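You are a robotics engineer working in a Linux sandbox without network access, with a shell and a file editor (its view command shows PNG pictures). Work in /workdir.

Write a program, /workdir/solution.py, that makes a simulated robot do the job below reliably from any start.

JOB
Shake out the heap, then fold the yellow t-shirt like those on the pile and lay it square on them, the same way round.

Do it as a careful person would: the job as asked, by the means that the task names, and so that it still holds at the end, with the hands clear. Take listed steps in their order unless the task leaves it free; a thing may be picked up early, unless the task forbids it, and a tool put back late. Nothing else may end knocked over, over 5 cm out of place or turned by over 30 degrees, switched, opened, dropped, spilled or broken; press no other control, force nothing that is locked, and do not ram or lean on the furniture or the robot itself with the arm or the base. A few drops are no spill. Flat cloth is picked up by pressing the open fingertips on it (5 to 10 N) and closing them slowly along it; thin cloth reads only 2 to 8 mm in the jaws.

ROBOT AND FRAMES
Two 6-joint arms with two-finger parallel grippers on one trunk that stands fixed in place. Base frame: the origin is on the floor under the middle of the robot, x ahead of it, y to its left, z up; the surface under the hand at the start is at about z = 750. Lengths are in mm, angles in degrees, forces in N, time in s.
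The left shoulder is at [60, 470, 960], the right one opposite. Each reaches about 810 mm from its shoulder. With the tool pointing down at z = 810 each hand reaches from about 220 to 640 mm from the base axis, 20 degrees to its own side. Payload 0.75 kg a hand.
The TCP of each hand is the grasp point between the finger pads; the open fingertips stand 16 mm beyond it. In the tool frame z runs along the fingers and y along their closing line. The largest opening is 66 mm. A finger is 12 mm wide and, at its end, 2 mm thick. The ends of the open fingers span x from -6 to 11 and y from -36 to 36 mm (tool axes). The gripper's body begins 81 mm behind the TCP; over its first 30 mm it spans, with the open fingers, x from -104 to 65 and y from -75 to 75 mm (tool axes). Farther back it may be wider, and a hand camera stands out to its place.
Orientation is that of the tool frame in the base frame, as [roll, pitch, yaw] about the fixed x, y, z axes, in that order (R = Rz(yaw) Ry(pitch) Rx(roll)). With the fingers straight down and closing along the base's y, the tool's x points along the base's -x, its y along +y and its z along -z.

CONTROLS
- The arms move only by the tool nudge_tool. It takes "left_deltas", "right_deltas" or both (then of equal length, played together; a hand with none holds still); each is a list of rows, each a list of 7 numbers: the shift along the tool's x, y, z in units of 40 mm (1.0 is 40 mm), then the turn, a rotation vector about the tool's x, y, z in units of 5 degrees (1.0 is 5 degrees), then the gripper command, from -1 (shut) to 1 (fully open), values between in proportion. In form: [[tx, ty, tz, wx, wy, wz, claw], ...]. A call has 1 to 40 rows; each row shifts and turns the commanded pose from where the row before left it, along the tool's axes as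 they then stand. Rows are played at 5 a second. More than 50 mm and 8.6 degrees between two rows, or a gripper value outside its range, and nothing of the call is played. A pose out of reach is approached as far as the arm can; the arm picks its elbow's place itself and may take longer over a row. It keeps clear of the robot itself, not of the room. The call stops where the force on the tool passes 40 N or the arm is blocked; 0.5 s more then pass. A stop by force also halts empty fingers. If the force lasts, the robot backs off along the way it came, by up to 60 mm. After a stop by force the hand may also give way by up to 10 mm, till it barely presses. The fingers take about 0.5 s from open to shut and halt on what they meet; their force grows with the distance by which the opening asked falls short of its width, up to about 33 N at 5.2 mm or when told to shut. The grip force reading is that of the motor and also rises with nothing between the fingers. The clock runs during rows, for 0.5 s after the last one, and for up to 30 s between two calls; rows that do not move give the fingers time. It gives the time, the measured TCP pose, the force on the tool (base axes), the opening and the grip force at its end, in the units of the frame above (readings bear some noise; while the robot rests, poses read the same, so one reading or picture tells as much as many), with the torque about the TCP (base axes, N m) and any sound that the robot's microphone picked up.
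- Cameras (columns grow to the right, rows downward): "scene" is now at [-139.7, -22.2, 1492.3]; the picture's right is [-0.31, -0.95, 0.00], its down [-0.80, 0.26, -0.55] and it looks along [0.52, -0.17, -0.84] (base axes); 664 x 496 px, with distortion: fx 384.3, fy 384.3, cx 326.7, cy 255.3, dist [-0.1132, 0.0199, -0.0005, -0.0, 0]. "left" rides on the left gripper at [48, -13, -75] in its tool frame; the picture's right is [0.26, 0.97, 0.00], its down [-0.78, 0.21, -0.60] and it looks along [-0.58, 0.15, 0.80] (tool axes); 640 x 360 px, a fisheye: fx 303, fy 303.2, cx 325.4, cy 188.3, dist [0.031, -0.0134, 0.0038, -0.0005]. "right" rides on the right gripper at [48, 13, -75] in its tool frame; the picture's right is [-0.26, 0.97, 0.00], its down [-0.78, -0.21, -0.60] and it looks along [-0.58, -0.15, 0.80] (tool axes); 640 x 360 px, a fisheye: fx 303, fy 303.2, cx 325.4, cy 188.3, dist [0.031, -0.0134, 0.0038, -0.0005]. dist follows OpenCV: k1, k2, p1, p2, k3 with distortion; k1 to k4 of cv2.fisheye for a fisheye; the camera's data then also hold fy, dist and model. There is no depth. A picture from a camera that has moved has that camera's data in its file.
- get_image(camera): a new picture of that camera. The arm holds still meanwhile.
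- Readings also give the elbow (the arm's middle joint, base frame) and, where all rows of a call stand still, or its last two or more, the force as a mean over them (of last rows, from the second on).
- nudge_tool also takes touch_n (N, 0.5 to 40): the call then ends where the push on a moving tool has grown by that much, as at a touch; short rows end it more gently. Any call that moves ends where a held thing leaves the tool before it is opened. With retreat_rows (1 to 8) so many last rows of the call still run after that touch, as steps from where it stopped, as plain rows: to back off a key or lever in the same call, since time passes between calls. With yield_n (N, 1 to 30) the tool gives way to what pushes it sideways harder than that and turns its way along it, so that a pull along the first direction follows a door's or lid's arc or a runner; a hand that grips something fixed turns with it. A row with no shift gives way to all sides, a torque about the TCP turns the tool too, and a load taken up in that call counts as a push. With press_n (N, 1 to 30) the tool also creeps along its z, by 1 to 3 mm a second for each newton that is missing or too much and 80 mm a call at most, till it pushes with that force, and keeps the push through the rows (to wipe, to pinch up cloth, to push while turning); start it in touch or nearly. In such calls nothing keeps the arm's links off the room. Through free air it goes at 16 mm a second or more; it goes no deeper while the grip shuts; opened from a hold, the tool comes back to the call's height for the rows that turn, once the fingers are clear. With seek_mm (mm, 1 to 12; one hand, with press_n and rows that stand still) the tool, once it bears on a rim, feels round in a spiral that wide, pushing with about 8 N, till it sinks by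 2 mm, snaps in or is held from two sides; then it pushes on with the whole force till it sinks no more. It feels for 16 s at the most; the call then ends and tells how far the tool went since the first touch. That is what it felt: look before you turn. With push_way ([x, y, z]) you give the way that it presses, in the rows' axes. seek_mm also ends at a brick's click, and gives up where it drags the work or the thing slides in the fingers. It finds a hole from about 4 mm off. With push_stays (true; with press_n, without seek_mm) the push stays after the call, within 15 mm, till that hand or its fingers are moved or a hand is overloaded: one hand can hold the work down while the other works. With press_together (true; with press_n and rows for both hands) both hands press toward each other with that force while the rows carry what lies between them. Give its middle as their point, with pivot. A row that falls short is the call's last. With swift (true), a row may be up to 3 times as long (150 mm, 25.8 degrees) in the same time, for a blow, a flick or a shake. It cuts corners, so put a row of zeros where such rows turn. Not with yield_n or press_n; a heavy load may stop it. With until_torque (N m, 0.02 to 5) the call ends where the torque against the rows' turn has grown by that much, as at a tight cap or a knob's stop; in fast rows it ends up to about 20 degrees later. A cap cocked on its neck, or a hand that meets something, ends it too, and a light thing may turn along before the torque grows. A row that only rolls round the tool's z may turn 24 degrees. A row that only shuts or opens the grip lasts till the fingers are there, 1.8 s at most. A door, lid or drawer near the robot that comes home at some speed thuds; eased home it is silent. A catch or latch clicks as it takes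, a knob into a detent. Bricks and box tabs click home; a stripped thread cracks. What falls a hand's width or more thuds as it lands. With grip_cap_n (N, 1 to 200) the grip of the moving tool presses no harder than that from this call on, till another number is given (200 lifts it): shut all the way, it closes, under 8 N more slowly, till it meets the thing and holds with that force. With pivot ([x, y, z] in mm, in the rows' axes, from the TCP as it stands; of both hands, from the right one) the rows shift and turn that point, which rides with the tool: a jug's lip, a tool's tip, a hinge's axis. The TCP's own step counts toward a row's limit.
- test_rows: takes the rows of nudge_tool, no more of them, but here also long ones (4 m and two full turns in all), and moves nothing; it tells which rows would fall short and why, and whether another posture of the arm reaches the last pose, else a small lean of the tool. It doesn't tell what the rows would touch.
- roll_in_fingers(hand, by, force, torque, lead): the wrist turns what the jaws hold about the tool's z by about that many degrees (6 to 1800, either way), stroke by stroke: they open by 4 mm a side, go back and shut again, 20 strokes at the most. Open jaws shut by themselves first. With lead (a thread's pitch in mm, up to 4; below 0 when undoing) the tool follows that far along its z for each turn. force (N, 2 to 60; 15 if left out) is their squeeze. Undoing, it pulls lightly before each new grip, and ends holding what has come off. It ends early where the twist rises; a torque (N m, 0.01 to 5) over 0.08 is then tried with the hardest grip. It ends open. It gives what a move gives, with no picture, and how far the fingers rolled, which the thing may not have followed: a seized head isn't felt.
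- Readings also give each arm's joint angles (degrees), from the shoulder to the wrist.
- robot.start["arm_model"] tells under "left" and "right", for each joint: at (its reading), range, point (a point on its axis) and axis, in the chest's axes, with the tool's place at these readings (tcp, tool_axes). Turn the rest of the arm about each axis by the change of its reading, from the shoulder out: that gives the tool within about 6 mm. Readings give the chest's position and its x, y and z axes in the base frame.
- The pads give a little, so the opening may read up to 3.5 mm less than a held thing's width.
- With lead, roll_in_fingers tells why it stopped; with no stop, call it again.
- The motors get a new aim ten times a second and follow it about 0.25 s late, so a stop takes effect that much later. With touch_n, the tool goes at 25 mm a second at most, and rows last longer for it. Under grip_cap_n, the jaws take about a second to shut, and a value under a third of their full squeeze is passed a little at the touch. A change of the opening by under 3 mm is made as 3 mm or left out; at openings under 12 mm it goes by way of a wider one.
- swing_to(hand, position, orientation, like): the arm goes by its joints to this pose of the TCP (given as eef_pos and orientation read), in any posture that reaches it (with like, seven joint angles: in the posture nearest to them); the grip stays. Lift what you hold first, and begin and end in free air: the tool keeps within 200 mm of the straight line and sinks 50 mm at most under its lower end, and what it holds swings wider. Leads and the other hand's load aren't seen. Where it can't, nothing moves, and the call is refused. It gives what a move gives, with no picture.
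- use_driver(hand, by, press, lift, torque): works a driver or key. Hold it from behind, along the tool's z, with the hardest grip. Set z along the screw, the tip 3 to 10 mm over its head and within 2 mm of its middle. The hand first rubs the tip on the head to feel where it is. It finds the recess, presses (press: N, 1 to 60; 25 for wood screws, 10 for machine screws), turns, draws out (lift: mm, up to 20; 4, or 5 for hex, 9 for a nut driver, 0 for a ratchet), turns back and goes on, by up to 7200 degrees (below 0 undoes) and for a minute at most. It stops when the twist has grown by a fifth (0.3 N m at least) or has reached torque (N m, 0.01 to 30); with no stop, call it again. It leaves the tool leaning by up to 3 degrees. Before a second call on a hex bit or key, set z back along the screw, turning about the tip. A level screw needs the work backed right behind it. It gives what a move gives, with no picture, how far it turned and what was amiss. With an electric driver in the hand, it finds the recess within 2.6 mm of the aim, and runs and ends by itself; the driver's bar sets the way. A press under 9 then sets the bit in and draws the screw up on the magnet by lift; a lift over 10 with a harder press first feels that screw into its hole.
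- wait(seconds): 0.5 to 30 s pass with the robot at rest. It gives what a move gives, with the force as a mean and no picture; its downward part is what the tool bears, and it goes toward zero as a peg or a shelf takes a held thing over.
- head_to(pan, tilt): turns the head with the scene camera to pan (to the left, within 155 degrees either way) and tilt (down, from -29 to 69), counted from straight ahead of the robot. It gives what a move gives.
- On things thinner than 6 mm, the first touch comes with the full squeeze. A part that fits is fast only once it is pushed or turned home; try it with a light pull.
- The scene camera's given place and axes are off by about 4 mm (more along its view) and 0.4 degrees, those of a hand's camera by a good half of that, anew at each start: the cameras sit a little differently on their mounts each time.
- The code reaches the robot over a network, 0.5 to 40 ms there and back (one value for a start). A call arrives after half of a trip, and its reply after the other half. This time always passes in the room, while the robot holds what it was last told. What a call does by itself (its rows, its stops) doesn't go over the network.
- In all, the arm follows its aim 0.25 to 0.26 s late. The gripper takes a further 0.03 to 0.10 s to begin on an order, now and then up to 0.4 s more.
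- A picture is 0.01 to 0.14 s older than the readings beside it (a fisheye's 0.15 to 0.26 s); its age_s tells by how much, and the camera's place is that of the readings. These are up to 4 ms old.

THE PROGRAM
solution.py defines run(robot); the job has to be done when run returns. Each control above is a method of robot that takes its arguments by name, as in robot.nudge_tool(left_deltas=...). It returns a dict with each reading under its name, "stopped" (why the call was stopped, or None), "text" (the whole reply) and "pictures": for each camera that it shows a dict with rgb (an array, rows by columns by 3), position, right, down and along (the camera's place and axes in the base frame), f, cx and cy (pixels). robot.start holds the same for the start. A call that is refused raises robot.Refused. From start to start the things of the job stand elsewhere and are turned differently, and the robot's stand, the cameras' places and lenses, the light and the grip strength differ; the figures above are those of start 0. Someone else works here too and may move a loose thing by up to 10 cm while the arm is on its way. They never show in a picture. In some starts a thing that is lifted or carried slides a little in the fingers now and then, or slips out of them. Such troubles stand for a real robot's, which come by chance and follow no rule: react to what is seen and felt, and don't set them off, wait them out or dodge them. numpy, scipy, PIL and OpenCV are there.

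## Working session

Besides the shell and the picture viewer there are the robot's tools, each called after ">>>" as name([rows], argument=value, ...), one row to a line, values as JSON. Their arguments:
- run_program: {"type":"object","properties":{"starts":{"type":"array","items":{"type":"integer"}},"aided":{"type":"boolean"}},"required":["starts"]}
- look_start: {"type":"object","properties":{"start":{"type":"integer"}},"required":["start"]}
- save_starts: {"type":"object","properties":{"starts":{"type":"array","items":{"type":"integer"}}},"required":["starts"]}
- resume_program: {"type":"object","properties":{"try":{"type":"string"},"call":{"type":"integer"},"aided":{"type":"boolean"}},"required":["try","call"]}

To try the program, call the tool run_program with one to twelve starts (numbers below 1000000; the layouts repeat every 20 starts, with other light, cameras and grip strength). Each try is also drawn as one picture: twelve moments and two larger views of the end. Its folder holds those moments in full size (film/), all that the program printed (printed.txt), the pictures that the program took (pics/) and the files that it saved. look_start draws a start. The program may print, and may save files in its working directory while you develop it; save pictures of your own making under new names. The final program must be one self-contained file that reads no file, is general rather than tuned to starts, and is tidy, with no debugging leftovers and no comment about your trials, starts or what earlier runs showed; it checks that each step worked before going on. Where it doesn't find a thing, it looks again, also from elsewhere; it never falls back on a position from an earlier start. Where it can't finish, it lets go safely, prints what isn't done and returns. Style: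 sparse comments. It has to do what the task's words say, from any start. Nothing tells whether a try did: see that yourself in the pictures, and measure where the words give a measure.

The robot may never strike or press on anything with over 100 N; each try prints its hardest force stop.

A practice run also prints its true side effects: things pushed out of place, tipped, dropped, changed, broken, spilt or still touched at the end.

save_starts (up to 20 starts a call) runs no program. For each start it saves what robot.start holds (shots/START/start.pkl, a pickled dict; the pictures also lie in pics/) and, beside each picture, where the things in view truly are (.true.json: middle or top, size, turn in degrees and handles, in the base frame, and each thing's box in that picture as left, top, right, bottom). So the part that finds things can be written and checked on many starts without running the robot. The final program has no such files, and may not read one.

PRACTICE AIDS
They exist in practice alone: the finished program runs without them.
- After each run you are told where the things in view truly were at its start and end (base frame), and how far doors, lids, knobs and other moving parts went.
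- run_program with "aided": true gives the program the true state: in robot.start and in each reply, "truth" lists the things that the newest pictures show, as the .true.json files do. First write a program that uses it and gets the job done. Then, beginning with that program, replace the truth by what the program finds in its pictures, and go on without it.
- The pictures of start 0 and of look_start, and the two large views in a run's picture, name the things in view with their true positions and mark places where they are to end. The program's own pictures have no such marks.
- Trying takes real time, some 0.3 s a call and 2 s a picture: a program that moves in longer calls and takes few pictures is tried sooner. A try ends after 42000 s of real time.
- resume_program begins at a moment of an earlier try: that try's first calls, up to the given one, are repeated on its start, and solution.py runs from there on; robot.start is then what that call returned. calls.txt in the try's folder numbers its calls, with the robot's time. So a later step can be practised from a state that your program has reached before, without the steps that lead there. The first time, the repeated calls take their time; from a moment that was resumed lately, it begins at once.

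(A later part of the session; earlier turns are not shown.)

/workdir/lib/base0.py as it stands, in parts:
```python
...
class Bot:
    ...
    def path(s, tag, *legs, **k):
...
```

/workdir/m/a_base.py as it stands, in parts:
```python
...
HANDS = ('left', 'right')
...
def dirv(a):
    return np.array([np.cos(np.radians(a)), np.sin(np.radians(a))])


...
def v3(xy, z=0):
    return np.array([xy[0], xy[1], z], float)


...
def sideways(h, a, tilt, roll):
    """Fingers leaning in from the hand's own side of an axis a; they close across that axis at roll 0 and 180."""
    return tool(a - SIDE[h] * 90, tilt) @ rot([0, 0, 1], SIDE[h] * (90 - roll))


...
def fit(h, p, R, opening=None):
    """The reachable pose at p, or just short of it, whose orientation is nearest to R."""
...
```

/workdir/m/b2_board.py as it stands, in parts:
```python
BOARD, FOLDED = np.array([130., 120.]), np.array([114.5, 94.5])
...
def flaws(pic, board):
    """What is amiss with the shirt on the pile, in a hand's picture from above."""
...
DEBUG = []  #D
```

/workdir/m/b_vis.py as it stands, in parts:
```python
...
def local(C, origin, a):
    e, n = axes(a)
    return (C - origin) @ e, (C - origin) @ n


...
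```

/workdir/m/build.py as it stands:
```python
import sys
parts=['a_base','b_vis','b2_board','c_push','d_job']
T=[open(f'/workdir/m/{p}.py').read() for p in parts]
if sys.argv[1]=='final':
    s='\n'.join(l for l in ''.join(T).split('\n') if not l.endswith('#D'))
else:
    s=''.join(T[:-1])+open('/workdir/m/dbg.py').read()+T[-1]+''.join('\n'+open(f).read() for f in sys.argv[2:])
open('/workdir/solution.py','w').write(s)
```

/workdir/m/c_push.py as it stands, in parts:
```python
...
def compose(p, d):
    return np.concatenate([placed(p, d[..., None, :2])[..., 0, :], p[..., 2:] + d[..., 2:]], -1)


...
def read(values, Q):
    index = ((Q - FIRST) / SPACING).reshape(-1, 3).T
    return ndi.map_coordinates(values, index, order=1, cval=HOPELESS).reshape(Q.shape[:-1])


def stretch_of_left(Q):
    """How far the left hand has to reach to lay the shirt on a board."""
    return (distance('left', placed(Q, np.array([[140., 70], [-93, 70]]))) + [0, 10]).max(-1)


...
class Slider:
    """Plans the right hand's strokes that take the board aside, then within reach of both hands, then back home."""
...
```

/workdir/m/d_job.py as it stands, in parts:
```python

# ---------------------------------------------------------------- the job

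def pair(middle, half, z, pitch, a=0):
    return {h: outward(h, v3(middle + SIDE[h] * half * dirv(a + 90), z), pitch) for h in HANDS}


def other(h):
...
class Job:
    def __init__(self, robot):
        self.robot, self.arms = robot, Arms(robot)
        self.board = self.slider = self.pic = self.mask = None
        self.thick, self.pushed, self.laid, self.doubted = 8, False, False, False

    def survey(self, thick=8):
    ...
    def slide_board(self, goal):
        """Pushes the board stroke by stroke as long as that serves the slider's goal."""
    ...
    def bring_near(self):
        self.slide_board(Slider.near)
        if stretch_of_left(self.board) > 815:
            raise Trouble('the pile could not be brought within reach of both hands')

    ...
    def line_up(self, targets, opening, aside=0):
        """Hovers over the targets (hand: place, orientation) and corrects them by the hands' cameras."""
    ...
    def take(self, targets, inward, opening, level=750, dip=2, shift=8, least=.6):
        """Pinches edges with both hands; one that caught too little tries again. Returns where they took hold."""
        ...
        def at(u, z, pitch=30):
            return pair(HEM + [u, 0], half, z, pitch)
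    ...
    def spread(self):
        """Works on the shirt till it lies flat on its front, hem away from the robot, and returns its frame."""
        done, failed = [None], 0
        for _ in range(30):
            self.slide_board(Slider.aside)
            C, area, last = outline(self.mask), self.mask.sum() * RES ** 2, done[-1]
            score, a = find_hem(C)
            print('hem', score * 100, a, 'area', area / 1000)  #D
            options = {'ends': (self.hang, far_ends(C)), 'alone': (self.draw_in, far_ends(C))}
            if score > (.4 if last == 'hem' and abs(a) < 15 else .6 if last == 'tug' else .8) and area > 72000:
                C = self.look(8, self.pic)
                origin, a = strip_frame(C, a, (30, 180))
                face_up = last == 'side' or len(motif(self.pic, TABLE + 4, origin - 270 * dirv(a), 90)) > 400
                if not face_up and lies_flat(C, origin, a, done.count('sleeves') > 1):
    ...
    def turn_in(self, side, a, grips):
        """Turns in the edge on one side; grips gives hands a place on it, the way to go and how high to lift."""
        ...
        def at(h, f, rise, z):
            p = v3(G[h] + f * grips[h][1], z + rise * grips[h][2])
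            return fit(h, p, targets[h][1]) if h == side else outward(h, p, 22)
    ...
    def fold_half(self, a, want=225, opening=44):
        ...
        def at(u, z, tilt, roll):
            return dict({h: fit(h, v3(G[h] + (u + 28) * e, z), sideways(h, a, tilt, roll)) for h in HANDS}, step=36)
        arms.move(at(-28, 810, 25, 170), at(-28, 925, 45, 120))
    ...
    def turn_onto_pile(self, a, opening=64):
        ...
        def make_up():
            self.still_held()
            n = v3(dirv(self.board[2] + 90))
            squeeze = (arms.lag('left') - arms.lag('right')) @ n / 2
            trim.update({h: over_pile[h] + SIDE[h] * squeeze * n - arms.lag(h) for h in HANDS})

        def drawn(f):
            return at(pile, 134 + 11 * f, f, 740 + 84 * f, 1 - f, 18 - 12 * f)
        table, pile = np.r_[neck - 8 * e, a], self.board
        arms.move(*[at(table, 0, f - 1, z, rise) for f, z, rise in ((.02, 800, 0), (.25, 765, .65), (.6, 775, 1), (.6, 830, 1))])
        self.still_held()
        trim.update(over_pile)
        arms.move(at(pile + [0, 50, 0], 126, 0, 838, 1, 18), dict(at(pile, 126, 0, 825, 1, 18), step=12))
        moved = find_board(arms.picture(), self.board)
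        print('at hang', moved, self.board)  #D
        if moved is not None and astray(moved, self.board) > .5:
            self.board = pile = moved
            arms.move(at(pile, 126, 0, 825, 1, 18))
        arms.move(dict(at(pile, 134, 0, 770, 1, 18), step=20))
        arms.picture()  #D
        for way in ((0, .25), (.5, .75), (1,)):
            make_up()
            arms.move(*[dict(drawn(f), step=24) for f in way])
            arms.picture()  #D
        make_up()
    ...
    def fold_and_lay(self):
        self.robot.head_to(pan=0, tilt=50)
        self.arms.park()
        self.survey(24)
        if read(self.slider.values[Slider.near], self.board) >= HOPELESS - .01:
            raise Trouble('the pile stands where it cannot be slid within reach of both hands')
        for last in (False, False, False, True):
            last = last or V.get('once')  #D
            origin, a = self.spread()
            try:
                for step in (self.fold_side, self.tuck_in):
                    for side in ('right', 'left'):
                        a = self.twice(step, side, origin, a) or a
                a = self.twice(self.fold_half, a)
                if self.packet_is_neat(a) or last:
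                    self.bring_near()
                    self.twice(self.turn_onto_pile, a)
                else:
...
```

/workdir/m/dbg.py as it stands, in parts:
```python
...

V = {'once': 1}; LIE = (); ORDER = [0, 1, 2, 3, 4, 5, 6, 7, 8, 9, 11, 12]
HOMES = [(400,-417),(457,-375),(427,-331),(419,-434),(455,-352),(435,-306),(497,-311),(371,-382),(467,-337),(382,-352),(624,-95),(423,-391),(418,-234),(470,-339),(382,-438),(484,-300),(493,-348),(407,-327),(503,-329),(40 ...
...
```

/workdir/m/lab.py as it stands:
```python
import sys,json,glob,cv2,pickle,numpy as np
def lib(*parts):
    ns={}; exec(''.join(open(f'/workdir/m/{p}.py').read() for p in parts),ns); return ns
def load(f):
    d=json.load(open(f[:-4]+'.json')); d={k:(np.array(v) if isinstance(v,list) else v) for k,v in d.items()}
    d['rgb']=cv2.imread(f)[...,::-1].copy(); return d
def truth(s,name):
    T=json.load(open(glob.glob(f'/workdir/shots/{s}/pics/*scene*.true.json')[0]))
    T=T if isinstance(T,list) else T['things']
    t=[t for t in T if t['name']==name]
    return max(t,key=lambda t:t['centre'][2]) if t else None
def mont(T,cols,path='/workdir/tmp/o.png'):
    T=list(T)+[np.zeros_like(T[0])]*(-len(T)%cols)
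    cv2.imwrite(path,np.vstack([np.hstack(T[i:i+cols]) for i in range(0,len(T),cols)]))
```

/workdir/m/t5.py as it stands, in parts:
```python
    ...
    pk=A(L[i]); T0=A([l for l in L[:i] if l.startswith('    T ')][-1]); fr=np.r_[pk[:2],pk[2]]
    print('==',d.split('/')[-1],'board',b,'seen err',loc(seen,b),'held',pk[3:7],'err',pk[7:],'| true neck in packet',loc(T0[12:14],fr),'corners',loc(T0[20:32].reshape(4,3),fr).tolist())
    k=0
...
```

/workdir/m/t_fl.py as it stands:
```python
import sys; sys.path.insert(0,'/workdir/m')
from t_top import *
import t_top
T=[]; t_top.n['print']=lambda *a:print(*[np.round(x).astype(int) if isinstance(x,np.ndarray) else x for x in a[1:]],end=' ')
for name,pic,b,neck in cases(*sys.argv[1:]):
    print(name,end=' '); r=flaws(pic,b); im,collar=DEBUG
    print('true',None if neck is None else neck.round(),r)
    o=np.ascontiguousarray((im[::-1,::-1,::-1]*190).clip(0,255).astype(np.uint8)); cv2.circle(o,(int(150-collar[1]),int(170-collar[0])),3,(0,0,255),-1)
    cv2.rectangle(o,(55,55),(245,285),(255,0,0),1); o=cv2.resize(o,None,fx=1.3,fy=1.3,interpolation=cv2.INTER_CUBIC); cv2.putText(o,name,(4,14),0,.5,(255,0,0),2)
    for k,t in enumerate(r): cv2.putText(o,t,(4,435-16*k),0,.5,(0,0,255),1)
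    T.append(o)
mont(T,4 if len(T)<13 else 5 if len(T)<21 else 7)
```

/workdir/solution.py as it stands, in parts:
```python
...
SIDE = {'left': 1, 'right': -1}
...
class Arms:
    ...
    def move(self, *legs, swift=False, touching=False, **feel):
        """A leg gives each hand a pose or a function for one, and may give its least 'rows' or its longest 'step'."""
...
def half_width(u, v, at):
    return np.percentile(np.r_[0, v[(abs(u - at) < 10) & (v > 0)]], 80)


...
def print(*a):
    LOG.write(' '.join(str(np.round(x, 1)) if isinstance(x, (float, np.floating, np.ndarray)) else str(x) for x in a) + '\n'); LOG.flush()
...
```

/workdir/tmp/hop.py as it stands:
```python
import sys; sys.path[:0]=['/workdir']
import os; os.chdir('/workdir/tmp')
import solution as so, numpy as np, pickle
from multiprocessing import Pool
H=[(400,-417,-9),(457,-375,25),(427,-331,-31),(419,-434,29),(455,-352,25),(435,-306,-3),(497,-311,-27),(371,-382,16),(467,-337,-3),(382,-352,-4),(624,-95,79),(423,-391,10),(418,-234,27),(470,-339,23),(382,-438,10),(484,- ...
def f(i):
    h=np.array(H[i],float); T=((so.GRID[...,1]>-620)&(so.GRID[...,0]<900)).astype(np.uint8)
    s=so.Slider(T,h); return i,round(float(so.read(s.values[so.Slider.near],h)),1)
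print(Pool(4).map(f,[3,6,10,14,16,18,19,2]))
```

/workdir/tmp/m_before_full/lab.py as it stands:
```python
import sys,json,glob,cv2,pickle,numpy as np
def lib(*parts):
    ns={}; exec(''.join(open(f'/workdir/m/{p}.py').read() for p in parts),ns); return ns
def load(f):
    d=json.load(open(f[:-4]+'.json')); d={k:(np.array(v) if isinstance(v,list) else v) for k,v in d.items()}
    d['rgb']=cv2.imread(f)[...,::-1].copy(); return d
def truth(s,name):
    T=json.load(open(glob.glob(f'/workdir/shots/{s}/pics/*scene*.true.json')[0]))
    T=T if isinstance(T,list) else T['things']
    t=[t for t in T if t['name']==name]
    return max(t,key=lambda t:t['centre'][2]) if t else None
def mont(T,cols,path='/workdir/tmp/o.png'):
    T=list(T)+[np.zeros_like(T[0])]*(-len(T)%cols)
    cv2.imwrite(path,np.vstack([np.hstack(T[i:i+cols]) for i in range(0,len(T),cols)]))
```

```bash
cd /workdir; python3 - <<'E'
p='m/d_job.py'; s=open(p).read()
def rep(a,b):
    global s
    assert s.count(a)==1,(a,s.count(a))
    s=s.replace(a,b)
rep("""# ---------------------------------------------------------------- the job

""","""# ---------------------------------------------------------------- the job

DRIFT = np.array([0, 1, 1.8])  # offsets the way the chest layer settles as it is drawn over the pile


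""")
rep("table, pile = np.r_[neck - 8 * e, a], self.board","table, pile = np.r_[neck - 8 * e, a], compose(self.board, DRIFT)")
rep("self.board = pile = moved","self.board, pile = moved, compose(moved, DRIFT)")
rep("""            return dict({h: fit(h, v3(G[h] + (u + 28) * e, z), sideways(h, a, tilt, roll)) for h in HANDS}, step=36)""",
"""            way = (u + 28) * dirv(a + .7)
            return dict({h: fit(h, v3(G[h] + way, z), sideways(h, a, tilt, roll)) for h in HANDS}, step=36)""")
rep("if stretch_of_left(self.board) > 815:","if stretch_of_left(self.board) > 830:")
rep("""        self.thick, self.pushed, self.laid, self.doubted = 8, False, False, False
""","""        self.pushed = self.laid = self.doubted = False
        self.thick, self.steps_left = 8, 42
""")
rep("""        for _ in range(30):
            self.slide_board(Slider.aside)
""","""        while self.steps_left:
            self.steps_left -= 1
            self.slide_board(Slider.aside)
""")
rep("""        for last in (False, False, False, True):
            last = last or V.get('once')  #D
            origin, a = self.spread()
""","""        for attempts_left in (3, 2, 1, 0):
            origin, a = self.spread()
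            last = not attempts_left or self.steps_left < 14
            last = last or V.get('once')  #D
""")
open(p,'w').write(s)
E
sed -i "s/V = {'once': 1}/V = {}/" m/dbg.py; python3 m/build.py dev; python3 m/dry.py 1 2 4 6 8 12 13 15 16 18 2>&1 | grep -v "platform\|stroke" | cut -c1-250; python3 tmp/hop.py
```

```text
    ['fold_half:1216', 'g:31', 'twice:1029'] {'hands': (-44, 2)}
    ['fold_half:1217', 'g:31', 'twice:1029'] {'hands': (-44, 1)}
1 time 216 cpu 4 []
2 time 247 cpu 5 []
4 time 215 cpu 5 []
    ['fold_half:1216', 'g:31', 'twice:1029'] {'hands': (-44, 2)}
    ['fold_half:1217', 'g:31', 'twice:1029'] {'hands': (-44, 1)}
6 time 237 cpu 5 []
8 time 236 cpu 5 []
12 time 224 cpu 5 []
    ['fold_half:1217', 'g:31', 'twice:1029'] {'hands': (-45, 1)}
13 time 231 cpu 4 []
    ['fold_half:1216', 'g:31', 'twice:1029'] {'hands': (-43, 2)}
    ['fold_half:1217', 'g:31', 'twice:1029'] {'hands': (-43, 1)}
15 time 225 cpu 4 []
    ['fold_half:1217', 'g:31', 'twice:1029'] {'hands': (-44, 1)}
16 time 227 cpu 4 []
18 time 237 cpu 5 ['SHORT left 3 [ 297.9 -273.8  838. ]']
[(3, 2.6), (6, 6.4), (10, 30.0), (14, 2.4), (16, 5.7), (18, 6.0), (19, 3.5), (2, 5.2)]
```

```bash
cd /workdir; python3 m/build.py final; cp solution.py m/final_048.py; grep -nE "#D|DEBUG|traceback|Spy|open\(|truth|V\.get" solution.py; grep -n "#" solution.py; python3 -m pyflakes solution.py 2>/dev/null; python3 - <<'E'
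import ast,re
s=open('/workdir/solution.py').read(); t=ast.parse(s)
names=[n.name for n in ast.walk(t) if isinstance(n,(ast.FunctionDef,ast.ClassDef))]+[x.id for n in t.body if isinstance(n,ast.Assign) for tt in n.targets for x in ast.walk(tt) if isinstance(x,ast.Name)]
print([n for n in names if len(re.findall(r'\b'+n+r'\b',s))<2])
print(max(map(len,s.split('\n'))), s.count('\n'))
E
tail -50 solution.py; sed -n '/^def flaws/,/^RIM/p' solution.py
```

```text
22:# ---------------------------------------------------------------- geometry
119:# ---------------------------------------------------------------- arms
238:# ---------------------------------------------------------------- seeing
626:# ---------------------------------------------------------------- sliding the board
731:        # Pushed straight away from the shoulder, the fingertips dive and jam on the table.
769:# ---------------------------------------------------------------- the job
771:DRIFT = np.array([0, 1, 1.8])  # offsets the way the chest layer settles as it is drawn over the pile
832:    # -- the board
863:    # -- gripping
969:    # -- spreading
1054:    # -- folding
['run']
142 1292
    def check_pile(self):
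        found = self.pile_flaws() if self.laid else 'it is not on the pile'
        if found:
            raise Trouble('the shirt does not lie as it should: ' + found)

    def fold_and_lay(self):
        self.robot.head_to(pan=0, tilt=50)
        self.arms.park()
        self.survey(24)
        if read(self.slider.values[Slider.near], self.board) >= HOPELESS - .01:
            raise Trouble('the pile stands where it cannot be slid within reach of both hands')
        for attempts_left in (3, 2, 1, 0):
            origin, a = self.spread()
            last = not attempts_left or self.steps_left < 14
            try:
                for step in (self.fold_side, self.tuck_in):
                    for side in ('right', 'left'):
                        a = self.twice(step, side, origin, a) or a
                a = self.twice(self.fold_half, a)
                if self.packet_is_neat(a) or last:
                    self.bring_near()
                    self.twice(self.turn_onto_pile, a)
                else:
                    print('Trying again: the fold is not neat')
                    self.twice(lambda: self.draw_in(end_corners(self.look(8), a + 180, 20)))
            except Trouble as trouble:
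                if last:
                    raise
                print('Trying again:', trouble)
                self.set_down()
                self.laid = self.laid or not shirt_mask(self.arms.picture(), self.board, TABLE).any()
            if self.laid:
                found = not last and self.pile_flaws()
                if not found:
                    return
                print('Trying again:', found)
                self.twice(self.take_off_pile)


def run(robot):
    job = Job(robot)
    for step in (job.fold_and_lay, job.push_back, job.check_pile):
        try:
            step()
        except (Trouble, robot.Refused) as trouble:
            print('Not done:', trouble)
            try:
                job.set_down()
            except (Trouble, robot.Refused):
                job.arms.withdraw()
def flaws(pic, board):
    """What is amiss with the shirt on the pile, in a hand's picture from above."""
    im = top_view(pic, TABLE + 12)
    seen = fit_board(im, slate_band(im)[0], board, 13)[0]
    d = np.dstack(np.mgrid[-170:171, -150:151]).astype(float)
    im = top_view(pic, PILE_TOP + 21, placed(seen + (board - seen) * [.15, .15, 0], d))
    cloth = yellow(im)
    labels = ndi.label(ndi.binary_opening(ndi.binary_fill_holes(cloth), np.ones((7, 7))))[0]
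    whole = labels == max(labels[170, 150], 1)
    pale = ndi.label((cloth == 0) & (abs(d) < [100, 80]).all(-1) & (d[..., 0] < 45))[0]
    own, below = np.sort(np.r_[0, 0, np.bincount(pale.ravel())[1:]])[:-3:-1]
    beyond, spike = [], []
    for axis in (0, 1):
        for sign in (1, -1):
            edge = np.where(whole, sign * d[..., axis], 0).max(axis)[abs(d[..., 1 - axis].mean(axis)) < FOLDED[1 - axis] - 10]
            beyond.append(edge.max() - FOLDED[axis])
            spike.append(edge.max() - np.percentile(edge, 70))
    collar = find_collar(im, cloth, d)
    found = {'it stands over the pile': max(beyond) > 23,
             'something sticks out': spike[0] > 17 or max(spike[1:]) > 15,
             'it is short of the near edge': below > 1200,
             'it is not smooth': own < 6700,
             'its collar is off the middle': abs(collar[1]) > 28 or not 46 < collar[0] < 96}
    return [flaw for flaw, shown in found.items() if shown]


# ---------------------------------------------------------------- sliding the board

RIM = np.array([(x, y) for x in (-1, -.5, 0, .5, 1) for y in (-1, -.5, 0, .5, 1) if max(abs(x), abs(y)) == 1]) * BOARD
```

```bash
cd /workdir; awk 'length>124{print FILENAME": "FNR": "length": "$0}' m/a_base.py m/b_vis.py m/b2_board.py m/c_push.py m/d_job.py | grep -v "#D"; cat m/t_top.py
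```

```text
m/b2_board.py: 84: 125:     seam = cv2.morphologyEx(shade, cv2.MORPH_BLACKHAT, np.ones((9, 9))).clip(0, .1) * ndi.binary_erosion(cloth, iterations=3)
m/b2_board.py: 106: 126:             edge = np.where(whole, sign * d[..., axis], 0).max(axis)[abs(d[..., 1 - axis].mean(axis)) < FOLDED[1 - axis] - 10]
m/d_job.py: 354: 142:             self.turn_in(side, a, {side: (origin + at * dirv(a) + (width - 6) * n, -max(2 * width - 190, 42 if at == -30 else width - 44) * n,
m/d_job.py: 367: 132:         targets = {h: (origin - 28 * e + SIDE[h] * (half_width(u, SIDE[h] * v, -28) + 7 - opening / 2) * n, sideways(h, a, 18, 180))
m/d_job.py: 369: 126:         G = self.take(self.line_up(targets, opening, -25 * e), {h: -SIDE[h] * n for h in HANDS}, opening, 758, dip=0, shift=4)
m/d_job.py: 456: 129:         arms.move(*[at(table, 0, f - 1, z, rise) for f, z, rise in ((.02, 800, 0), (.25, 765, .65), (.6, 775, 1), (.6, 830, 1))])
import sys,re; sys.path.insert(0,'/workdir/m')
from seq import *
n=lib('a_base','b_vis','b2_board'); globals().update({k:v for k,v in n.items() if not k.startswith('__') and k not in('print',)})
A=lambda s:np.array(re.findall(r'-?\d+\.?\d*(?:e[-+]\d+)?',s),float)
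def cases(*runs):
    for r in runs:
        for d in sorted(glob.glob(f'/workdir/runs/{r}'+('' if 'start' in r else '_start*'))):
            run,s=d.split('/')[-1].split('_start'); L=open(d+'/log.txt').read().split('\n'); S=iter(shots(run,s)); b=tb=T=None
            for i,l in enumerate(L):
                if l.startswith('board ['): b=A(l.split('true')[0]); tb=A(l.split('true')[1])
                if re.match(r'#\d+ get_image',l):
                    f,tag,t=next(S)
                    if tag.endswith('.s'): T=t
                    if re.match(r'(check_pile|fault|pile_flaws).*\.r',tag): yield f'{run}_{s}',load(f),b,(np.array(local(T[1][:2],tb[:2],tb[2])) if T and len(tb) else None)
if __name__=='__main__':
    T=[]
    for name,pic,b,neck in cases(*sys.argv[1:]):
        seen=find_board(pic,b); print(name,b,None if seen is None else seen-b,neck)
        if seen is None: continue
        d=np.dstack(np.meshgrid(np.arange(160,-160,-1.),np.arange(140,-140,-1.),indexing='ij'))
        im=sample(pic,placed(seen+.15*(b-seen)*[1,1,0],d),825)
        g=np.log(im[...,:2].sum(-1)+8); dark=cv2.morphologyEx(cv2.GaussianBlur(g,(0,0),1.2),cv2.MORPH_BLACKHAT,cv2.getStructuringElement(2,(11,11)))
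        o=np.hstack([im[...,::-1],np.dstack([dark*1500]*3)]).clip(0,255).astype(np.uint8); cv2.putText(o,name,(4,14),0,.5,(255,0,0),2); T.append(o)
    mont(T,3)
```

```bash
cd /workdir; python3 - <<'E'
def edit(p,*pairs):
    s=open(p).read()
    for a,b in pairs:
        assert s.count(a)==1,(a,s.count(a)); s=s.replace(a,b)
    open(p,'w').write(s)
edit('m/b2_board.py',
("""    seam = cv2.morphologyEx(shade, cv2.MORPH_BLACKHAT, np.ones((9, 9))).clip(0, .1) * ndi.binary_erosion(cloth, iterations=3)
""","""    seam = cv2.morphologyEx(shade, cv2.MORPH_BLACKHAT, np.ones((9, 9))).clip(0, .1)
    seam *= ndi.binary_erosion(cloth, iterations=3)
"""),
("""        for sign in (1, -1):
            edge = np.where(whole, sign * d[..., axis], 0).max(axis)[abs(d[..., 1 - axis].mean(axis)) < FOLDED[1 - axis] - 10]
""","""        between_corners = abs(d[..., 1 - axis].mean(axis)) < FOLDED[1 - axis] - 10
        for sign in (1, -1):
            edge = np.where(whole, sign * d[..., axis], 0).max(axis)[between_corners]
"""))
edit('m/d_job.py',
("""            self.turn_in(side, a, {side: (origin + at * dirv(a) + (width - 6) * n, -max(2 * width - 190, 42 if at == -30 else width - 44) * n,
                                          max(.8 * (width - 100), 24))})
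""","""            way, lift = max(2 * width - 190, 42 if at == -30 else width - 44), max(.8 * (width - 100), 24)
            self.turn_in(side, a, {side: (origin + at * dirv(a) + (width - 6) * n, -way * n, lift)})
"""),
("""        targets = {h: (origin - 28 * e + SIDE[h] * (half_width(u, SIDE[h] * v, -28) + 7 - opening / 2) * n, sideways(h, a, 18, 180))
                   for h in HANDS}
        G = self.take(self.line_up(targets, opening, -25 * e), {h: -SIDE[h] * n for h in HANDS}, opening, 758, dip=0, shift=4)
""","""        across = {h: SIDE[h] * (half_width(u, SIDE[h] * v, -28) + 7 - opening / 2) for h in HANDS}
        targets = {h: (origin - 28 * e + across[h] * n, sideways(h, a, 18, 180)) for h in HANDS}
        targets = self.line_up(targets, opening, -25 * e)
        G = self.take(targets, {h: -SIDE[h] * n for h in HANDS}, opening, 758, dip=0, shift=4)
"""),
("""        arms.move(*[at(table, 0, f - 1, z, rise) for f, z, rise in ((.02, 800, 0), (.25, 765, .65), (.6, 775, 1), (.6, 830, 1))])
""","""        arms.move(*[at(table, 0, f - 1, z, rise)
                    for f, z, rise in ((.02, 800, 0), (.25, 765, .65), (.6, 775, 1), (.6, 830, 1))])
"""))
E
python3 m/build.py dev; python3 m/dry.py 3 17 2>&1 | grep -v "platform\|stroke" | cut -c1-250; python3 m/t_fl.py 047 | cut -c1-200; python3 m/build.py final; cp solution.py m/final_048.py; python3 -c "import solution"; grep -cE "#D|DEBUG|traceback|Spy|open\(|truth|V\.get" solution.py
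```

```text
3 time 217 cpu 4 []
    ['fold_half:1220', 'g:31', 'twice:1031'] {'hands': (-45, 1)}
17 time 215 cpu 4 []
047_300 [ 0 -6 12  0] [ 3  2 12  0] 7693 41 [ 61 -20] [-8 -3 -1] true [116. -16.] []
047_302 [  4 -10  -4   2] [5 2 2 1] 7828 24 [ 73 -26] [-11  -8   2] true [118. -19.] []
047_303 [ 6 -4  4  4] [8 1 3 3] 8144 27 [ 65 -10] [-3 -6  0] true [118.  -9.] []
047_308 [ 0  6 14 -2] [8 3 3 2] 8011 0 [51  0] [ 11 -23   2] true [104.  -1.] []
047_313 [ 6  2  2 14] [7 6 6 6] 7859 44 [ 57 -46] [-16  -1   2] true [109. -48.] ['its collar is off the middle']
047_315 [  0  -8  12 -10] [4 1 9 2] 7770 4 [ 65 -14] [ 5 -5  2] true [116.  -8.] []
047_319 [ 6 -4 12 12] [5 3 4 3] 7811 0 [ 67 -14] [-26 -31   0] true [117. -14.] []
047_404 [ 0  0 12  2] [4 1 8 8] 8230 0 [57  2] [  0 -16  -1] true [114.   1.] []
047_405 [  2 -12  -6   0] [4 2 1 2] 8074 349 [73 -6] [-15   1   0] true [120.  -3.] []
047_406 [  8 -10   0  14] [1 1 6 4] 7686 251 [ 75 -34] [ 5 -4  0] true [121. -24.] ['its collar is off the middle']
047_408 [2 6 2 6] [4 0 4 1] 8023 0 [53 10] [  0 -26   2] true [110.   9.] []
047_412 [ -2   8  14 -12] [10  3  9  1] 7621 90 [47 24] [11 19 -3] true [98. 29.] []
0
```

>>> run_program(starts=[611,612,613,614,615,616,617,618,619,620,621,622])

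```text
start 611: the program ran to its end; ended at 453 s after 374 calls; force stops 0; side effects: none; picture: runs/048_start611/film.png
truly, at the start (base frame, mm): t-shirt middle [330.0, 48.0, 780.0], its own corners (two of the hem, then the upper outer ends) [[306.0, 37.0, 762.0], [329.0, 30.0, 751.0], [395.0, -36.0, 751.0], [296.0, 146.0, 766.0]], the middle of its top edge [380.0, 71.0, 752.0], 22% lying open; folded t-shirt middle [424.0, -392.0, 793.0], turned -80.0 degrees; folded t-shirt middle [427.0, -385.0, 772.0], turned -81.0 degrees; shirt board middle [423.0, -391.0, 756.0], turned -80.0 degrees
truly, at the end (base frame, mm): t-shirt middle [441.0, -388.0, 811.0], its own corners (two of the hem, then the upper outer ends) [[445.0, -305.0, 816.0], [540.0, -420.0, 815.0], [535.0, -417.0, 825.0], [365.0, -256.0, 752.0]], the middle of its top edge [567.0, -344.0, 790.0], 37% lying open; folded t-shirt middle [451.0, -389.0, 793.0], turned -59.0 degrees; folded t-shirt middle [450.0, -392.0, 772.0], turned -61.0 degrees; shirt board middle [449.0, -388.0, 756.0], turned -60.0 degrees
Trying again: its collar is off the middle
Trying again: it stands over the pile, something sticks out
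Trying again: the shirt or the pile is not in sight
Not done: the shirt or the pile is not in sight
Not done: the shirt or the pile is not in sight
Not done: the shirt or the pile is not in sight

start 612: the program ran to its end; ended at 196 s after 157 calls; force stops 0; side effects: none; picture: runs/048_start612/film.png
truly, at the start (base frame, mm): t-shirt middle [497.0, 61.0, 780.0], its own corners (two of the hem, then the upper outer ends) [[472.0, 55.0, 762.0], [493.0, 43.0, 751.0], [548.0, -33.0, 751.0], [481.0, 164.0, 766.0]], the middle of its top edge [551.0, 75.0, 752.0], 22% lying open; folded t-shirt middle [419.0, -235.0, 793.0], turned -62.0 degrees; folded t-shirt middle [419.0, -237.0, 772.0], turned -63.0 degrees; shirt board middle [418.0, -234.0, 756.0], turned -63.0 degrees
truly, at the end (base frame, mm): t-shirt middle [384.0, -233.0, 819.0], its own corners (two of the hem, then the upper outer ends) [[431.0, -174.0, 825.0], [452.0, -283.0, 815.0], [454.0, -256.0, 817.0], [394.0, -179.0, 832.0]], the middle of its top edge [509.0, -212.0, 804.0], 28% lying open; folded t-shirt middle [394.0, -230.0, 793.0], turned -71.0 degrees; folded t-shirt middle [395.0, -227.0, 772.0], turned -72.0 degrees; shirt board middle [393.0, -229.0, 756.0], turned -71.0 degrees

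start 613: the program ran to its end; ended at 200 s after 159 calls; force stops 0; side effects: none; picture: runs/048_start613/film.png
truly, at the start (base frame, mm): t-shirt middle [505.0, 41.0, 780.0], its own corners (two of the hem, then the upper outer ends) [[479.0, 39.0, 762.0], [498.0, 24.0, 751.0], [541.0, -59.0, 751.0], [504.0, 145.0, 766.0]], the middle of its top edge [560.0, 47.0, 752.0], 22% lying open; folded t-shirt middle [471.0, -340.0, 793.0], turned -66.0 degrees; folded t-shirt middle [472.0, -341.0, 772.0], turned -68.0 degrees; shirt board middle [470.0, -339.0, 756.0], turned -67.0 degrees
truly, at the end (base frame, mm): t-shirt middle [475.0, -341.0, 816.0], its own corners (two of the hem, then the upper outer ends) [[506.0, -223.0, 810.0], [574.0, -395.0, 808.0], [562.0, -352.0, 805.0], [478.0, -294.0, 808.0]], the middle of its top edge [583.0, -294.0, 791.0], 30% lying open; folded t-shirt middle [474.0, -345.0, 793.0], turned -66.0 degrees; folded t-shirt middle [475.0, -345.0, 772.0], turned -68.0 degrees; shirt board middle [473.0, -343.0, 756.0], turned -67.0 degrees

start 614: the program ran to its end; ended at 179 s after 144 calls; force stops 0; side effects: none; picture: runs/048_start614/film.png
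truly, at the start (base frame, mm): t-shirt middle [444.0, -133.0, 780.0], its own corners (two of the hem, then the upper outer ends) [[420.0, -144.0, 762.0], [443.0, -151.0, 751.0], [511.0, -215.0, 751.0], [408.0, -36.0, 766.0]], the middle of its top edge [493.0, -109.0, 752.0], 22% lying open; folded t-shirt middle [383.0, -439.0, 793.0], turned -80.0 degrees; folded t-shirt middle [386.0, -431.0, 772.0], turned -81.0 degrees; shirt board middle [382.0, -437.0, 756.0], turned -80.0 degrees
truly, at the end (base frame, mm): t-shirt middle [372.0, -441.0, 817.0], its own corners (two of the hem, then the upper outer ends) [[439.0, -349.0, 809.0], [411.0, -517.0, 816.0], [443.0, -490.0, 816.0], [378.0, -333.0, 818.0]], the middle of its top edge [490.0, -418.0, 805.0], 30% lying open; folded t-shirt middle [384.0, -442.0, 793.0], turned -81.0 degrees; folded t-shirt middle [387.0, -435.0, 772.0], turned -82.0 degrees; shirt board middle [384.0, -440.0, 756.0], turned -82.0 degrees

start 615: the program ran to its end; ended at 186 s after 154 calls; force stops 0; side effects: none; picture: runs/048_start615/film.png
truly, at the start (base frame, mm): t-shirt middle [384.0, 27.0, 780.0], its own corners (two of the hem, then the upper outer ends) [[360.0, 16.0, 762.0], [383.0, 9.0, 751.0], [450.0, -56.0, 751.0], [349.0, 125.0, 766.0]], the middle of its top edge [433.0, 51.0, 752.0], 22% lying open; folded t-shirt middle [485.0, -301.0, 793.0], turned -60.0 degrees; folded t-shirt middle [485.0, -303.0, 772.0], turned -61.0 degrees; shirt board middle [484.0, -300.0, 756.0], turned -60.0 degrees
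truly, at the end (base frame, mm): t-shirt middle [484.0, -292.0, 818.0], its own corners (two of the hem, then the upper outer ends) [[533.0, -222.0, 808.0], [587.0, -319.0, 818.0], [563.0, -319.0, 823.0], [460.0, -225.0, 825.0]], the middle of its top edge [586.0, -235.0, 805.0], 30% lying open; folded t-shirt middle [492.0, -297.0, 793.0], turned -67.0 degrees; folded t-shirt middle [493.0, -297.0, 772.0], turned -69.0 degrees; shirt board middle [491.0, -296.0, 756.0], turned -68.0 degrees

start 616: the program ran to its end; ended at 268 s after 198 calls; force stops 0; side effects: none; picture: runs/048_start616/film.png
truly, at the start (base frame, mm): t-shirt middle [374.0, 48.0, 780.0], its own corners (two of the hem, then the upper outer ends) [[351.0, 34.0, 762.0], [375.0, 29.0, 751.0], [449.0, -28.0, 751.0], [330.0, 142.0, 766.0]], the middle of its top edge [421.0, 76.0, 752.0], 22% lying open; folded t-shirt middle [493.0, -350.0, 793.0], turned -104.0 degrees
truly, at the end (base frame, mm): t-shirt middle [454.0, -358.0, 819.0], its own corners (two of the hem, then the upper outer ends) [[532.0, -299.0, 809.0], [528.0, -425.0, 817.0], [504.0, -400.0, 824.0], [459.0, -278.0, 825.0]], the middle of its top edge [572.0, -357.0, 805.0], 27% lying open; folded t-shirt middle [463.0, -353.0, 793.0], turned -89.0 degrees; folded t-shirt middle [465.0, -352.0, 772.0], turned -90.0 degrees; shirt board middle [462.0, -352.0, 756.0], turned -89.0 degrees

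start 617: the program ran to its end; ended at 1094 s after 877 calls; force stops 0; side effects: none; picture: runs/048_start617/film.png
truly, at the start (base frame, mm): t-shirt middle [382.0, 60.0, 780.0], its own corners (two of the hem, then the upper outer ends) [[360.0, 46.0, 762.0], [384.0, 42.0, 751.0], [462.0, -10.0, 751.0], [331.0, 151.0, 766.0]], the middle of its top edge [427.0, 92.0, 752.0], 22% lying open; folded t-shirt middle [408.0, -329.0, 793.0], turned -86.0 degrees; folded t-shirt middle [412.0, -325.0, 772.0], turned -88.0 degrees; shirt board middle [407.0, -327.0, 756.0], turned -87.0 degrees
truly, at the end (base frame, mm): t-shirt middle [386.0, -339.0, 816.0], its own corners (two of the hem, then the upper outer ends) [[419.0, -231.0, 811.0], [447.0, -422.0, 806.0], [464.0, -402.0, 812.0], [424.0, -302.0, 817.0]], the middle of its top edge [513.0, -297.0, 802.0], 32% lying open; folded t-shirt middle [401.0, -336.0, 793.0], turned -79.0 degrees; folded t-shirt middle [404.0, -328.0, 772.0], turned -80.0 degrees; shirt board middle [400.0, -334.0, 756.0], turned -79.0 degrees
Trying again: its collar is off the middle
Trying again: the fold is not neat
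Trying again: the cloth slipped from a hand
Trying again: the cloth slipped from a hand
Trying again: its collar is off the middle
Trying again: stopped in row 1 (left hand): the arm was blocked (arm near the other arm); the commanded pose is now the measured one
Trying again: stopped in row 1 (left hand): the arm was blocked (arm near the other arm); the commanded pose is now the measured one
Trying again: the fingers caught no cloth

start 618: the program ran to its end; ended at 206 s after 160 calls; force stops 0; side effects: none; picture: runs/048_start618/film.png
truly, at the start (base frame, mm): t-shirt middle [423.0, 74.0, 780.0], its own corners (two of the hem, then the upper outer ends) [[398.0, 68.0, 762.0], [419.0, 56.0, 751.0], [472.0, -21.0, 751.0], [410.0, 177.0, 766.0]], the middle of its top edge [477.0, 87.0, 752.0], 22% lying open; folded t-shirt middle [502.0, -331.0, 793.0], turned -106.0 degrees; folded t-shirt middle [503.0, -332.0, 772.0], turned -107.0 degrees
truly, at the end (base frame, mm): t-shirt middle [477.0, -352.0, 818.0], its own corners (two of the hem, then the upper outer ends) [[532.0, -295.0, 816.0], [548.0, -411.0, 807.0], [537.0, -402.0, 819.0], [524.0, -306.0, 832.0]], the middle of its top edge [600.0, -371.0, 805.0], 28% lying open; folded t-shirt middle [489.0, -358.0, 793.0], turned -89.0 degrees; folded t-shirt middle [490.0, -356.0, 772.0], turned -90.0 degrees; shirt board middle [488.0, -355.0, 756.0], turned -90.0 degrees

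start 619: the program ran to its end; ended at 191 s after 158 calls; force stops 0; side effects: none; picture: runs/048_start619/film.png
truly, at the start (base frame, mm): t-shirt middle [450.0, -186.0, 780.0], its own corners (two of the hem, then the upper outer ends) [[423.0, -186.0, 762.0], [441.0, -203.0, 751.0], [472.0, -290.0, 751.0], [462.0, -83.0, 766.0]], the middle of its top edge [504.0, -188.0, 752.0], 22% lying open; folded t-shirt middle [401.0, -467.0, 793.0], turned -90.0 degrees; folded t-shirt middle [403.0, -467.0, 772.0], turned -91.0 degrees; shirt board middle [401.0, -466.0, 756.0], turned -91.0 degrees
truly, at the end (base frame, mm): t-shirt middle [380.0, -459.0, 818.0], its own corners (two of the hem, then the upper outer ends) [[455.0, -400.0, 818.0], [410.0, -544.0, 809.0], [426.0, -532.0, 818.0], [413.0, -404.0, 817.0]], the middle of its top edge [503.0, -483.0, 797.0], 31% lying open; folded t-shirt middle [385.0, -462.0, 793.0], turned -97.0 degrees; folded t-shirt middle [386.0, -467.0, 772.0], turned -99.0 degrees; shirt board middle [385.0, -460.0, 756.0], turned -98.0 degrees

start 620: the program ran to its end; ended at 178 s after 142 calls; force stops 0; side effects: none; picture: runs/048_start620/film.png
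truly, at the start (base frame, mm): t-shirt middle [338.0, -33.0, 780.0], its own corners (two of the hem, then the upper outer ends) [[312.0, -38.0, 762.0], [333.0, -50.0, 751.0], [383.0, -129.0, 751.0], [327.0, 71.0, 766.0]], the middle of its top edge [391.0, -21.0, 752.0], 22% lying open; folded t-shirt middle [400.0, -419.0, 793.0], turned -99.0 degrees; folded t-shirt middle [401.0, -425.0, 772.0], turned -100.0 degrees; shirt board middle [400.0, -417.0, 756.0], turned -99.0 degrees
truly, at the end (base frame, mm): t-shirt middle [400.0, -415.0, 818.0], its own corners (two of the hem, then the upper outer ends) [[477.0, -374.0, 811.0], [442.0, -476.0, 817.0], [461.0, -480.0, 814.0], [429.0, -375.0, 827.0]], the middle of its top edge [519.0, -443.0, 801.0], 27% lying open; folded t-shirt middle [406.0, -415.0, 793.0], turned -99.0 degrees; folded t-shirt middle [407.0, -421.0, 772.0], turned -100.0 degrees; shirt board middle [406.0, -413.0, 756.0], turned -100.0 degrees

start 621: the program ran to its end; ended at 170 s after 141 calls; force stops 0; side effects: none; picture: runs/048_start621/film.png
truly, at the start (base frame, mm): t-shirt middle [488.0, -6.0, 780.0], its own corners (two of the hem, then the upper outer ends) [[462.0, -9.0, 762.0], [482.0, -23.0, 751.0], [527.0, -105.0, 751.0], [484.0, 98.0, 766.0]], the middle of its top edge [542.0, 2.0, 752.0], 22% lying open; folded t-shirt middle [458.0, -376.0, 793.0], turned -65.0 degrees; folded t-shirt middle [459.0, -378.0, 772.0], turned -66.0 degrees; shirt board middle [457.0, -375.0, 756.0], turned -65.0 degrees
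truly, at the end (base frame, mm): t-shirt middle [451.0, -379.0, 818.0], its own corners (two of the hem, then the upper outer ends) [[482.0, -301.0, 822.0], [541.0, -398.0, 821.0], [521.0, -395.0, 829.0], [433.0, -305.0, 815.0]], the middle of its top edge [539.0, -306.0, 805.0], 28% lying open; folded t-shirt middle [468.0, -374.0, 793.0], turned -57.0 degrees; folded t-shirt middle [467.0, -376.0, 772.0], turned -58.0 degrees; shirt board middle [466.0, -373.0, 756.0], turned -58.0 degrees

start 622: the program ran to its end; ended at 195 s after 157 calls; force stops 0; side effects: none; picture: runs/048_start622/film.png
truly, at the start (base frame, mm): t-shirt middle [489.0, 43.0, 780.0], its own corners (two of the hem, then the upper outer ends) [[464.0, 37.0, 762.0], [485.0, 25.0, 751.0], [540.0, -51.0, 751.0], [473.0, 146.0, 766.0]], the middle of its top edge [543.0, 57.0, 752.0], 22% lying open; folded t-shirt middle [426.0, -332.0, 793.0], turned -120.0 degrees; folded t-shirt middle [426.0, -328.0, 772.0], turned -122.0 degrees; shirt board middle [427.0, -331.0, 756.0], turned -121.0 degrees
truly, at the end (base frame, mm): t-shirt middle [371.0, -337.0, 818.0], its own corners (two of the hem, then the upper outer ends) [[447.0, -299.0, 815.0], [406.0, -416.0, 821.0], [430.0, -391.0, 815.0], [411.0, -303.0, 831.0]], the middle of its top edge [491.0, -361.0, 805.0], 28% lying open; folded t-shirt middle [384.0, -336.0, 793.0], turned -96.0 degrees; folded t-shirt middle [385.0, -340.0, 772.0], turned -97.0 degrees; shirt board middle [384.0, -335.0, 756.0], turned -97.0 degrees
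```

```bash
cd /workdir; cmp solution.py m/final_048.py && echo same; for d in runs/048_*; do echo $d $(ls $d/pics | grep -c png) $(ls $d/pics | grep right.png | tail -1); done; ls runs/048_start611 runs/048_start611/film; tail -45 runs/048_start611/calls.txt | cut -c1-150
```

```text
same
runs/048_start611 100 356_right.png
runs/048_start612 42 177_right.png
runs/048_start613 42 182_right.png
runs/048_start614 40 164_right.png
runs/048_start615 41 173_right.png
runs/048_start616 48 222_right.png
runs/048_start617 192 907_right.png
runs/048_start618 42 183_right.png
runs/048_start619 42 179_right.png
runs/048_start620 40 161_right.png
runs/048_start621 40 159_right.png
runs/048_start622 42 177_right.png
runs/048_start611:
calls.txt
film
film.png
pics
printed.txt
solution.py

runs/048_start611/film:
00_0s.png
01_76s.png
02_129s.png
03_252s.png
04_323s.png
05_362s.png
06_409s.png
07_427s.png
08_434s.png
09_440s.png
10_446s.png
11_453s.png
330 415.3 s head_to
331 415.3 s get_image
332 416.9 s head_to
333 416.9 s get_image
334 421.3 s nudge_tool
335 423.6 s nudge_tool
336 424.4 s nudge_tool
337 425.9 s nudge_tool
338 427.4 s nudge_tool
339 427.4 s get_image
340 429.0 s head_to
341 429.0 s get_image
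342 430.6 s head_to
343 430.6 s get_image
344 431.9 s head_to
345 431.9 s get_image
346 432.9 s nudge_tool
347 433.8 s nudge_tool
348 433.8 s get_image
349 435.1 s head_to
350 435.1 s get_image
351 436.7 s head_to
352 436.7 s get_image
353 438.0 s head_to
354 438.1 s get_image
355 439.1 s nudge_tool
356 439.8 s nudge_tool
357 439.8 s get_image
358 441.1 s head_to
359 441.1 s get_image
360 442.7 s head_to
361 442.7 s get_image
362 444.1 s head_to
363 444.1 s get_image
364 445.1 s nudge_tool
365 446.3 s nudge_tool
366 446.3 s get_image
367 447.7 s head_to
368 447.7 s get_image
369 449.2 s head_to
370 449.3 s get_image
371 450.6 s head_to
372 450.6 s get_image
373 451.6 s nudge_tool
374 452.9 s nudge_tool
```

View /workdir/runs/048_start611/film.png

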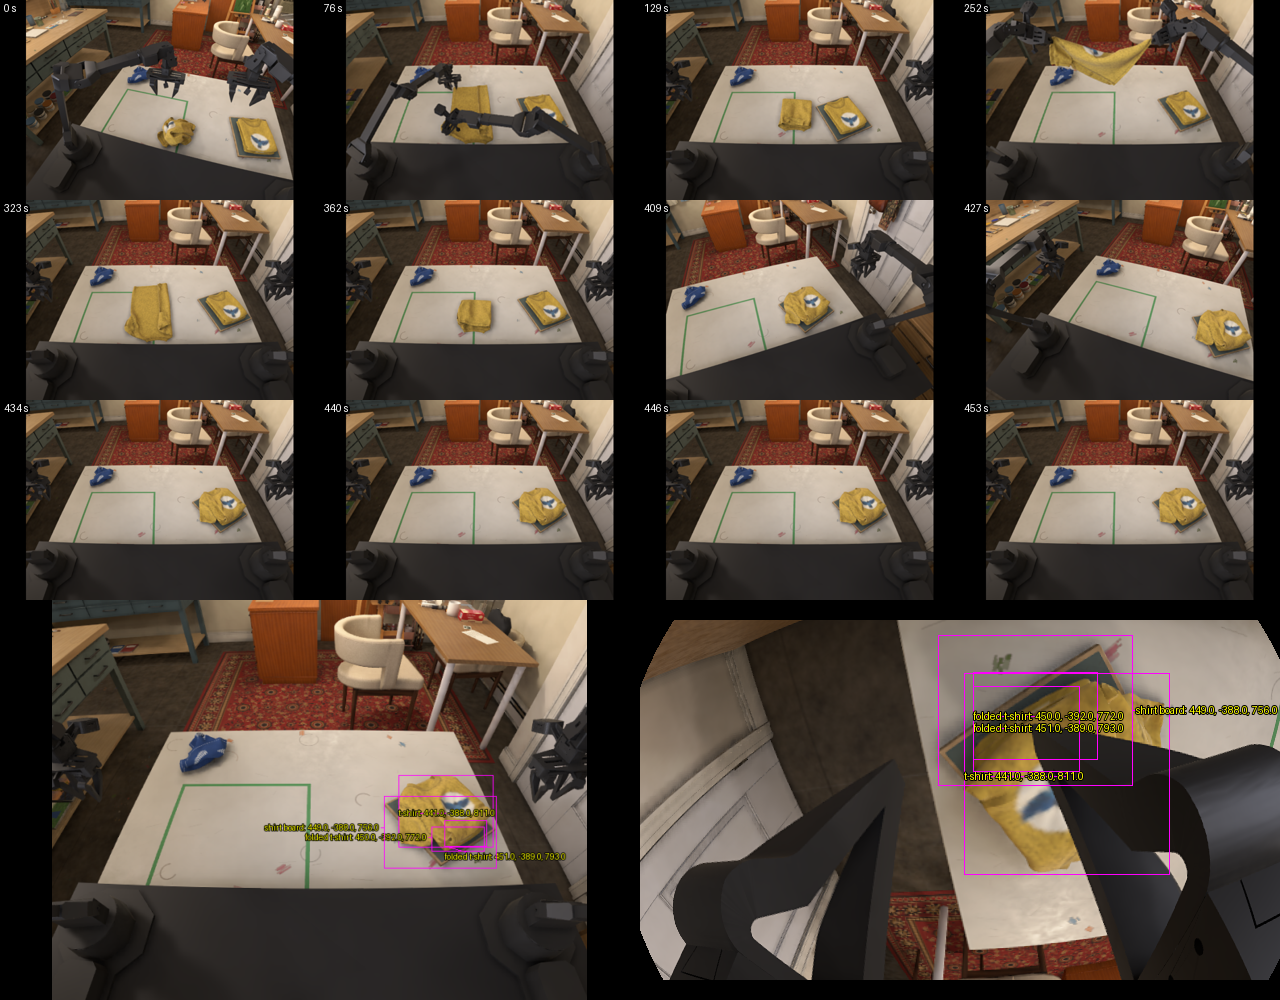

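```bash
cd /workdir; ls -l --time-style=full-iso runs/048_*/printed.txt | cut -c30-; cat > m/judge.py <<'E'
import sys; sys.path.insert(0,'/workdir/m')
from lab import *
src=''.join(open(f'/workdir/m/{p}.py').read() for p in ('a_base','b_vis','b2_board'))
n={}; exec(src,n); globals().update({k:v for k,v in n.items() if not k.startswith('__')})
n['print']=lambda *a:print(*[np.round(x).astype(int) if isinstance(x,np.ndarray) else x for x in a[1:]],end=' ')
END={'048':{611:(449,-388,-60,567,-344),612:(393,-229,-71,509,-212),613:(473,-343,-67,583,-294),614:(384,-440,-82,490,-418),615:(491,-296,-68,586,-235),
616:(462,-352,-89,572,-357),617:(400,-334,-79,513,-297),618:(488,-355,-90,600,-371),619:(385,-460,-98,503,-483),620:(406,-413,-100,519,-443),621:(466,-373,-58,539,-306),622:(384,-335,-97,491,-361)}}
exec(open('/workdir/m/ends.py').read())
T=[]
for r in sys.argv[1:]:
  for s,e in END[r].items():
    if s==611: continue
    b=np.array([e[0],e[1],e[2]+90.]); pic=load(sorted(glob.glob(f'/workdir/runs/{r}_start{s}/pics/*_right.png'),key=lambda f:int(f.split('/')[-1].split('_')[0]))[-1])
    print(s,end=' '); fl=flaws(pic,b); im,c=DEBUG; print('true neck',np.round(local(np.array(e[3:],float),b[:2],b[2])),fl)
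    o=np.ascontiguousarray((im[::-1,::-1,::-1]*190).clip(0,255).astype(np.uint8))
    cv2.rectangle(o,(55,55),(245,285),(255,0,0),1); cv2.rectangle(o,(30,30),(270,310),(0,0,255),1); o=cv2.resize(o,None,fx=1.3,fy=1.3,interpolation=cv2.INTER_CUBIC); cv2.putText(o,str(s),(4,14),0,.5,(255,0,0),2); T.append(o)
mont(T,4)
E
touch m/ends.py; python3 m/judge.py 048
```

```text
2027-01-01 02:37:10.028663518 +0000 runs/048_start611/printed.txt
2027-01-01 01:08:50.305761824 +0000 runs/048_start612/printed.txt
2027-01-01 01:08:49.224428569 +0000 runs/048_start613/printed.txt
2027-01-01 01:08:50.040410400 +0000 runs/048_start614/printed.txt
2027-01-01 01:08:49.230886968 +0000 runs/048_start615/printed.txt
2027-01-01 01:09:52.445852520 +0000 runs/048_start616/printed.txt
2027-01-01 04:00:53.956847139 +0000 runs/048_start617/printed.txt
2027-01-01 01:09:59.243483135 +0000 runs/048_start618/printed.txt
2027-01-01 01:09:55.704472208 +0000 runs/048_start619/printed.txt
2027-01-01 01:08:50.734806099 +0000 runs/048_start620/printed.txt
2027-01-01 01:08:51.058215259 +0000 runs/048_start621/printed.txt
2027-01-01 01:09:58.619357123 +0000 runs/048_start622/printed.txt
612 [10  0  2  8] [10  2  5  6] 8332 0 [ 59 -22] [14 29 -2] true neck [115. -22.] []
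613 [  6 -10  14   8] [ 6  3 10  5] 7518 101 [73  0] [ -7 -14   2] true neck [120.   2.] []
614 [ 2 -4 16  8] [3 1 8 3] 7571 0 [55  6] [-4  1  3] true neck [108.   7.] []
615 [ 6 -2  4  4] [7 3 1 0] 8030 29 [59 14] [ 6 -4  2] true neck [111.  21.] []
616 [-2  6  4  8] [ 2  9  7 10] 7826 96 [ 61 -10] [-20  18  -2] true neck [110.  -7.] []
617 [10 12 18 14] [7 8 7 7] 8069 0 [59 18] [ 23 -18  -2] true neck [118.  15.] []
618 [ 6 -2 14  2] [8 1 7 9] 7715 51 [ 57 -24] [18 13  2] true neck [112. -16.] []
619 [ 20 -16   8   8] [6 2 5 6] 8182 397 [81  4] [-30 -27   0] true neck [120.  -6.] []
620 [ 6 -4  2  2] [8 1 3 1] 7792 18 [65 -8] [-7 -7  0] true neck [116. -10.] []
621 [-2  4 12  6] [9 6 8 4] 7473 0 [49 12] [-5  5 -4] true neck [97. 18.] []
622 [ 4 -4 -2  6] [6 0 2 5] 7396 0 [ 57 -14] [-5 -5  1] true neck [109. -13.] []
```

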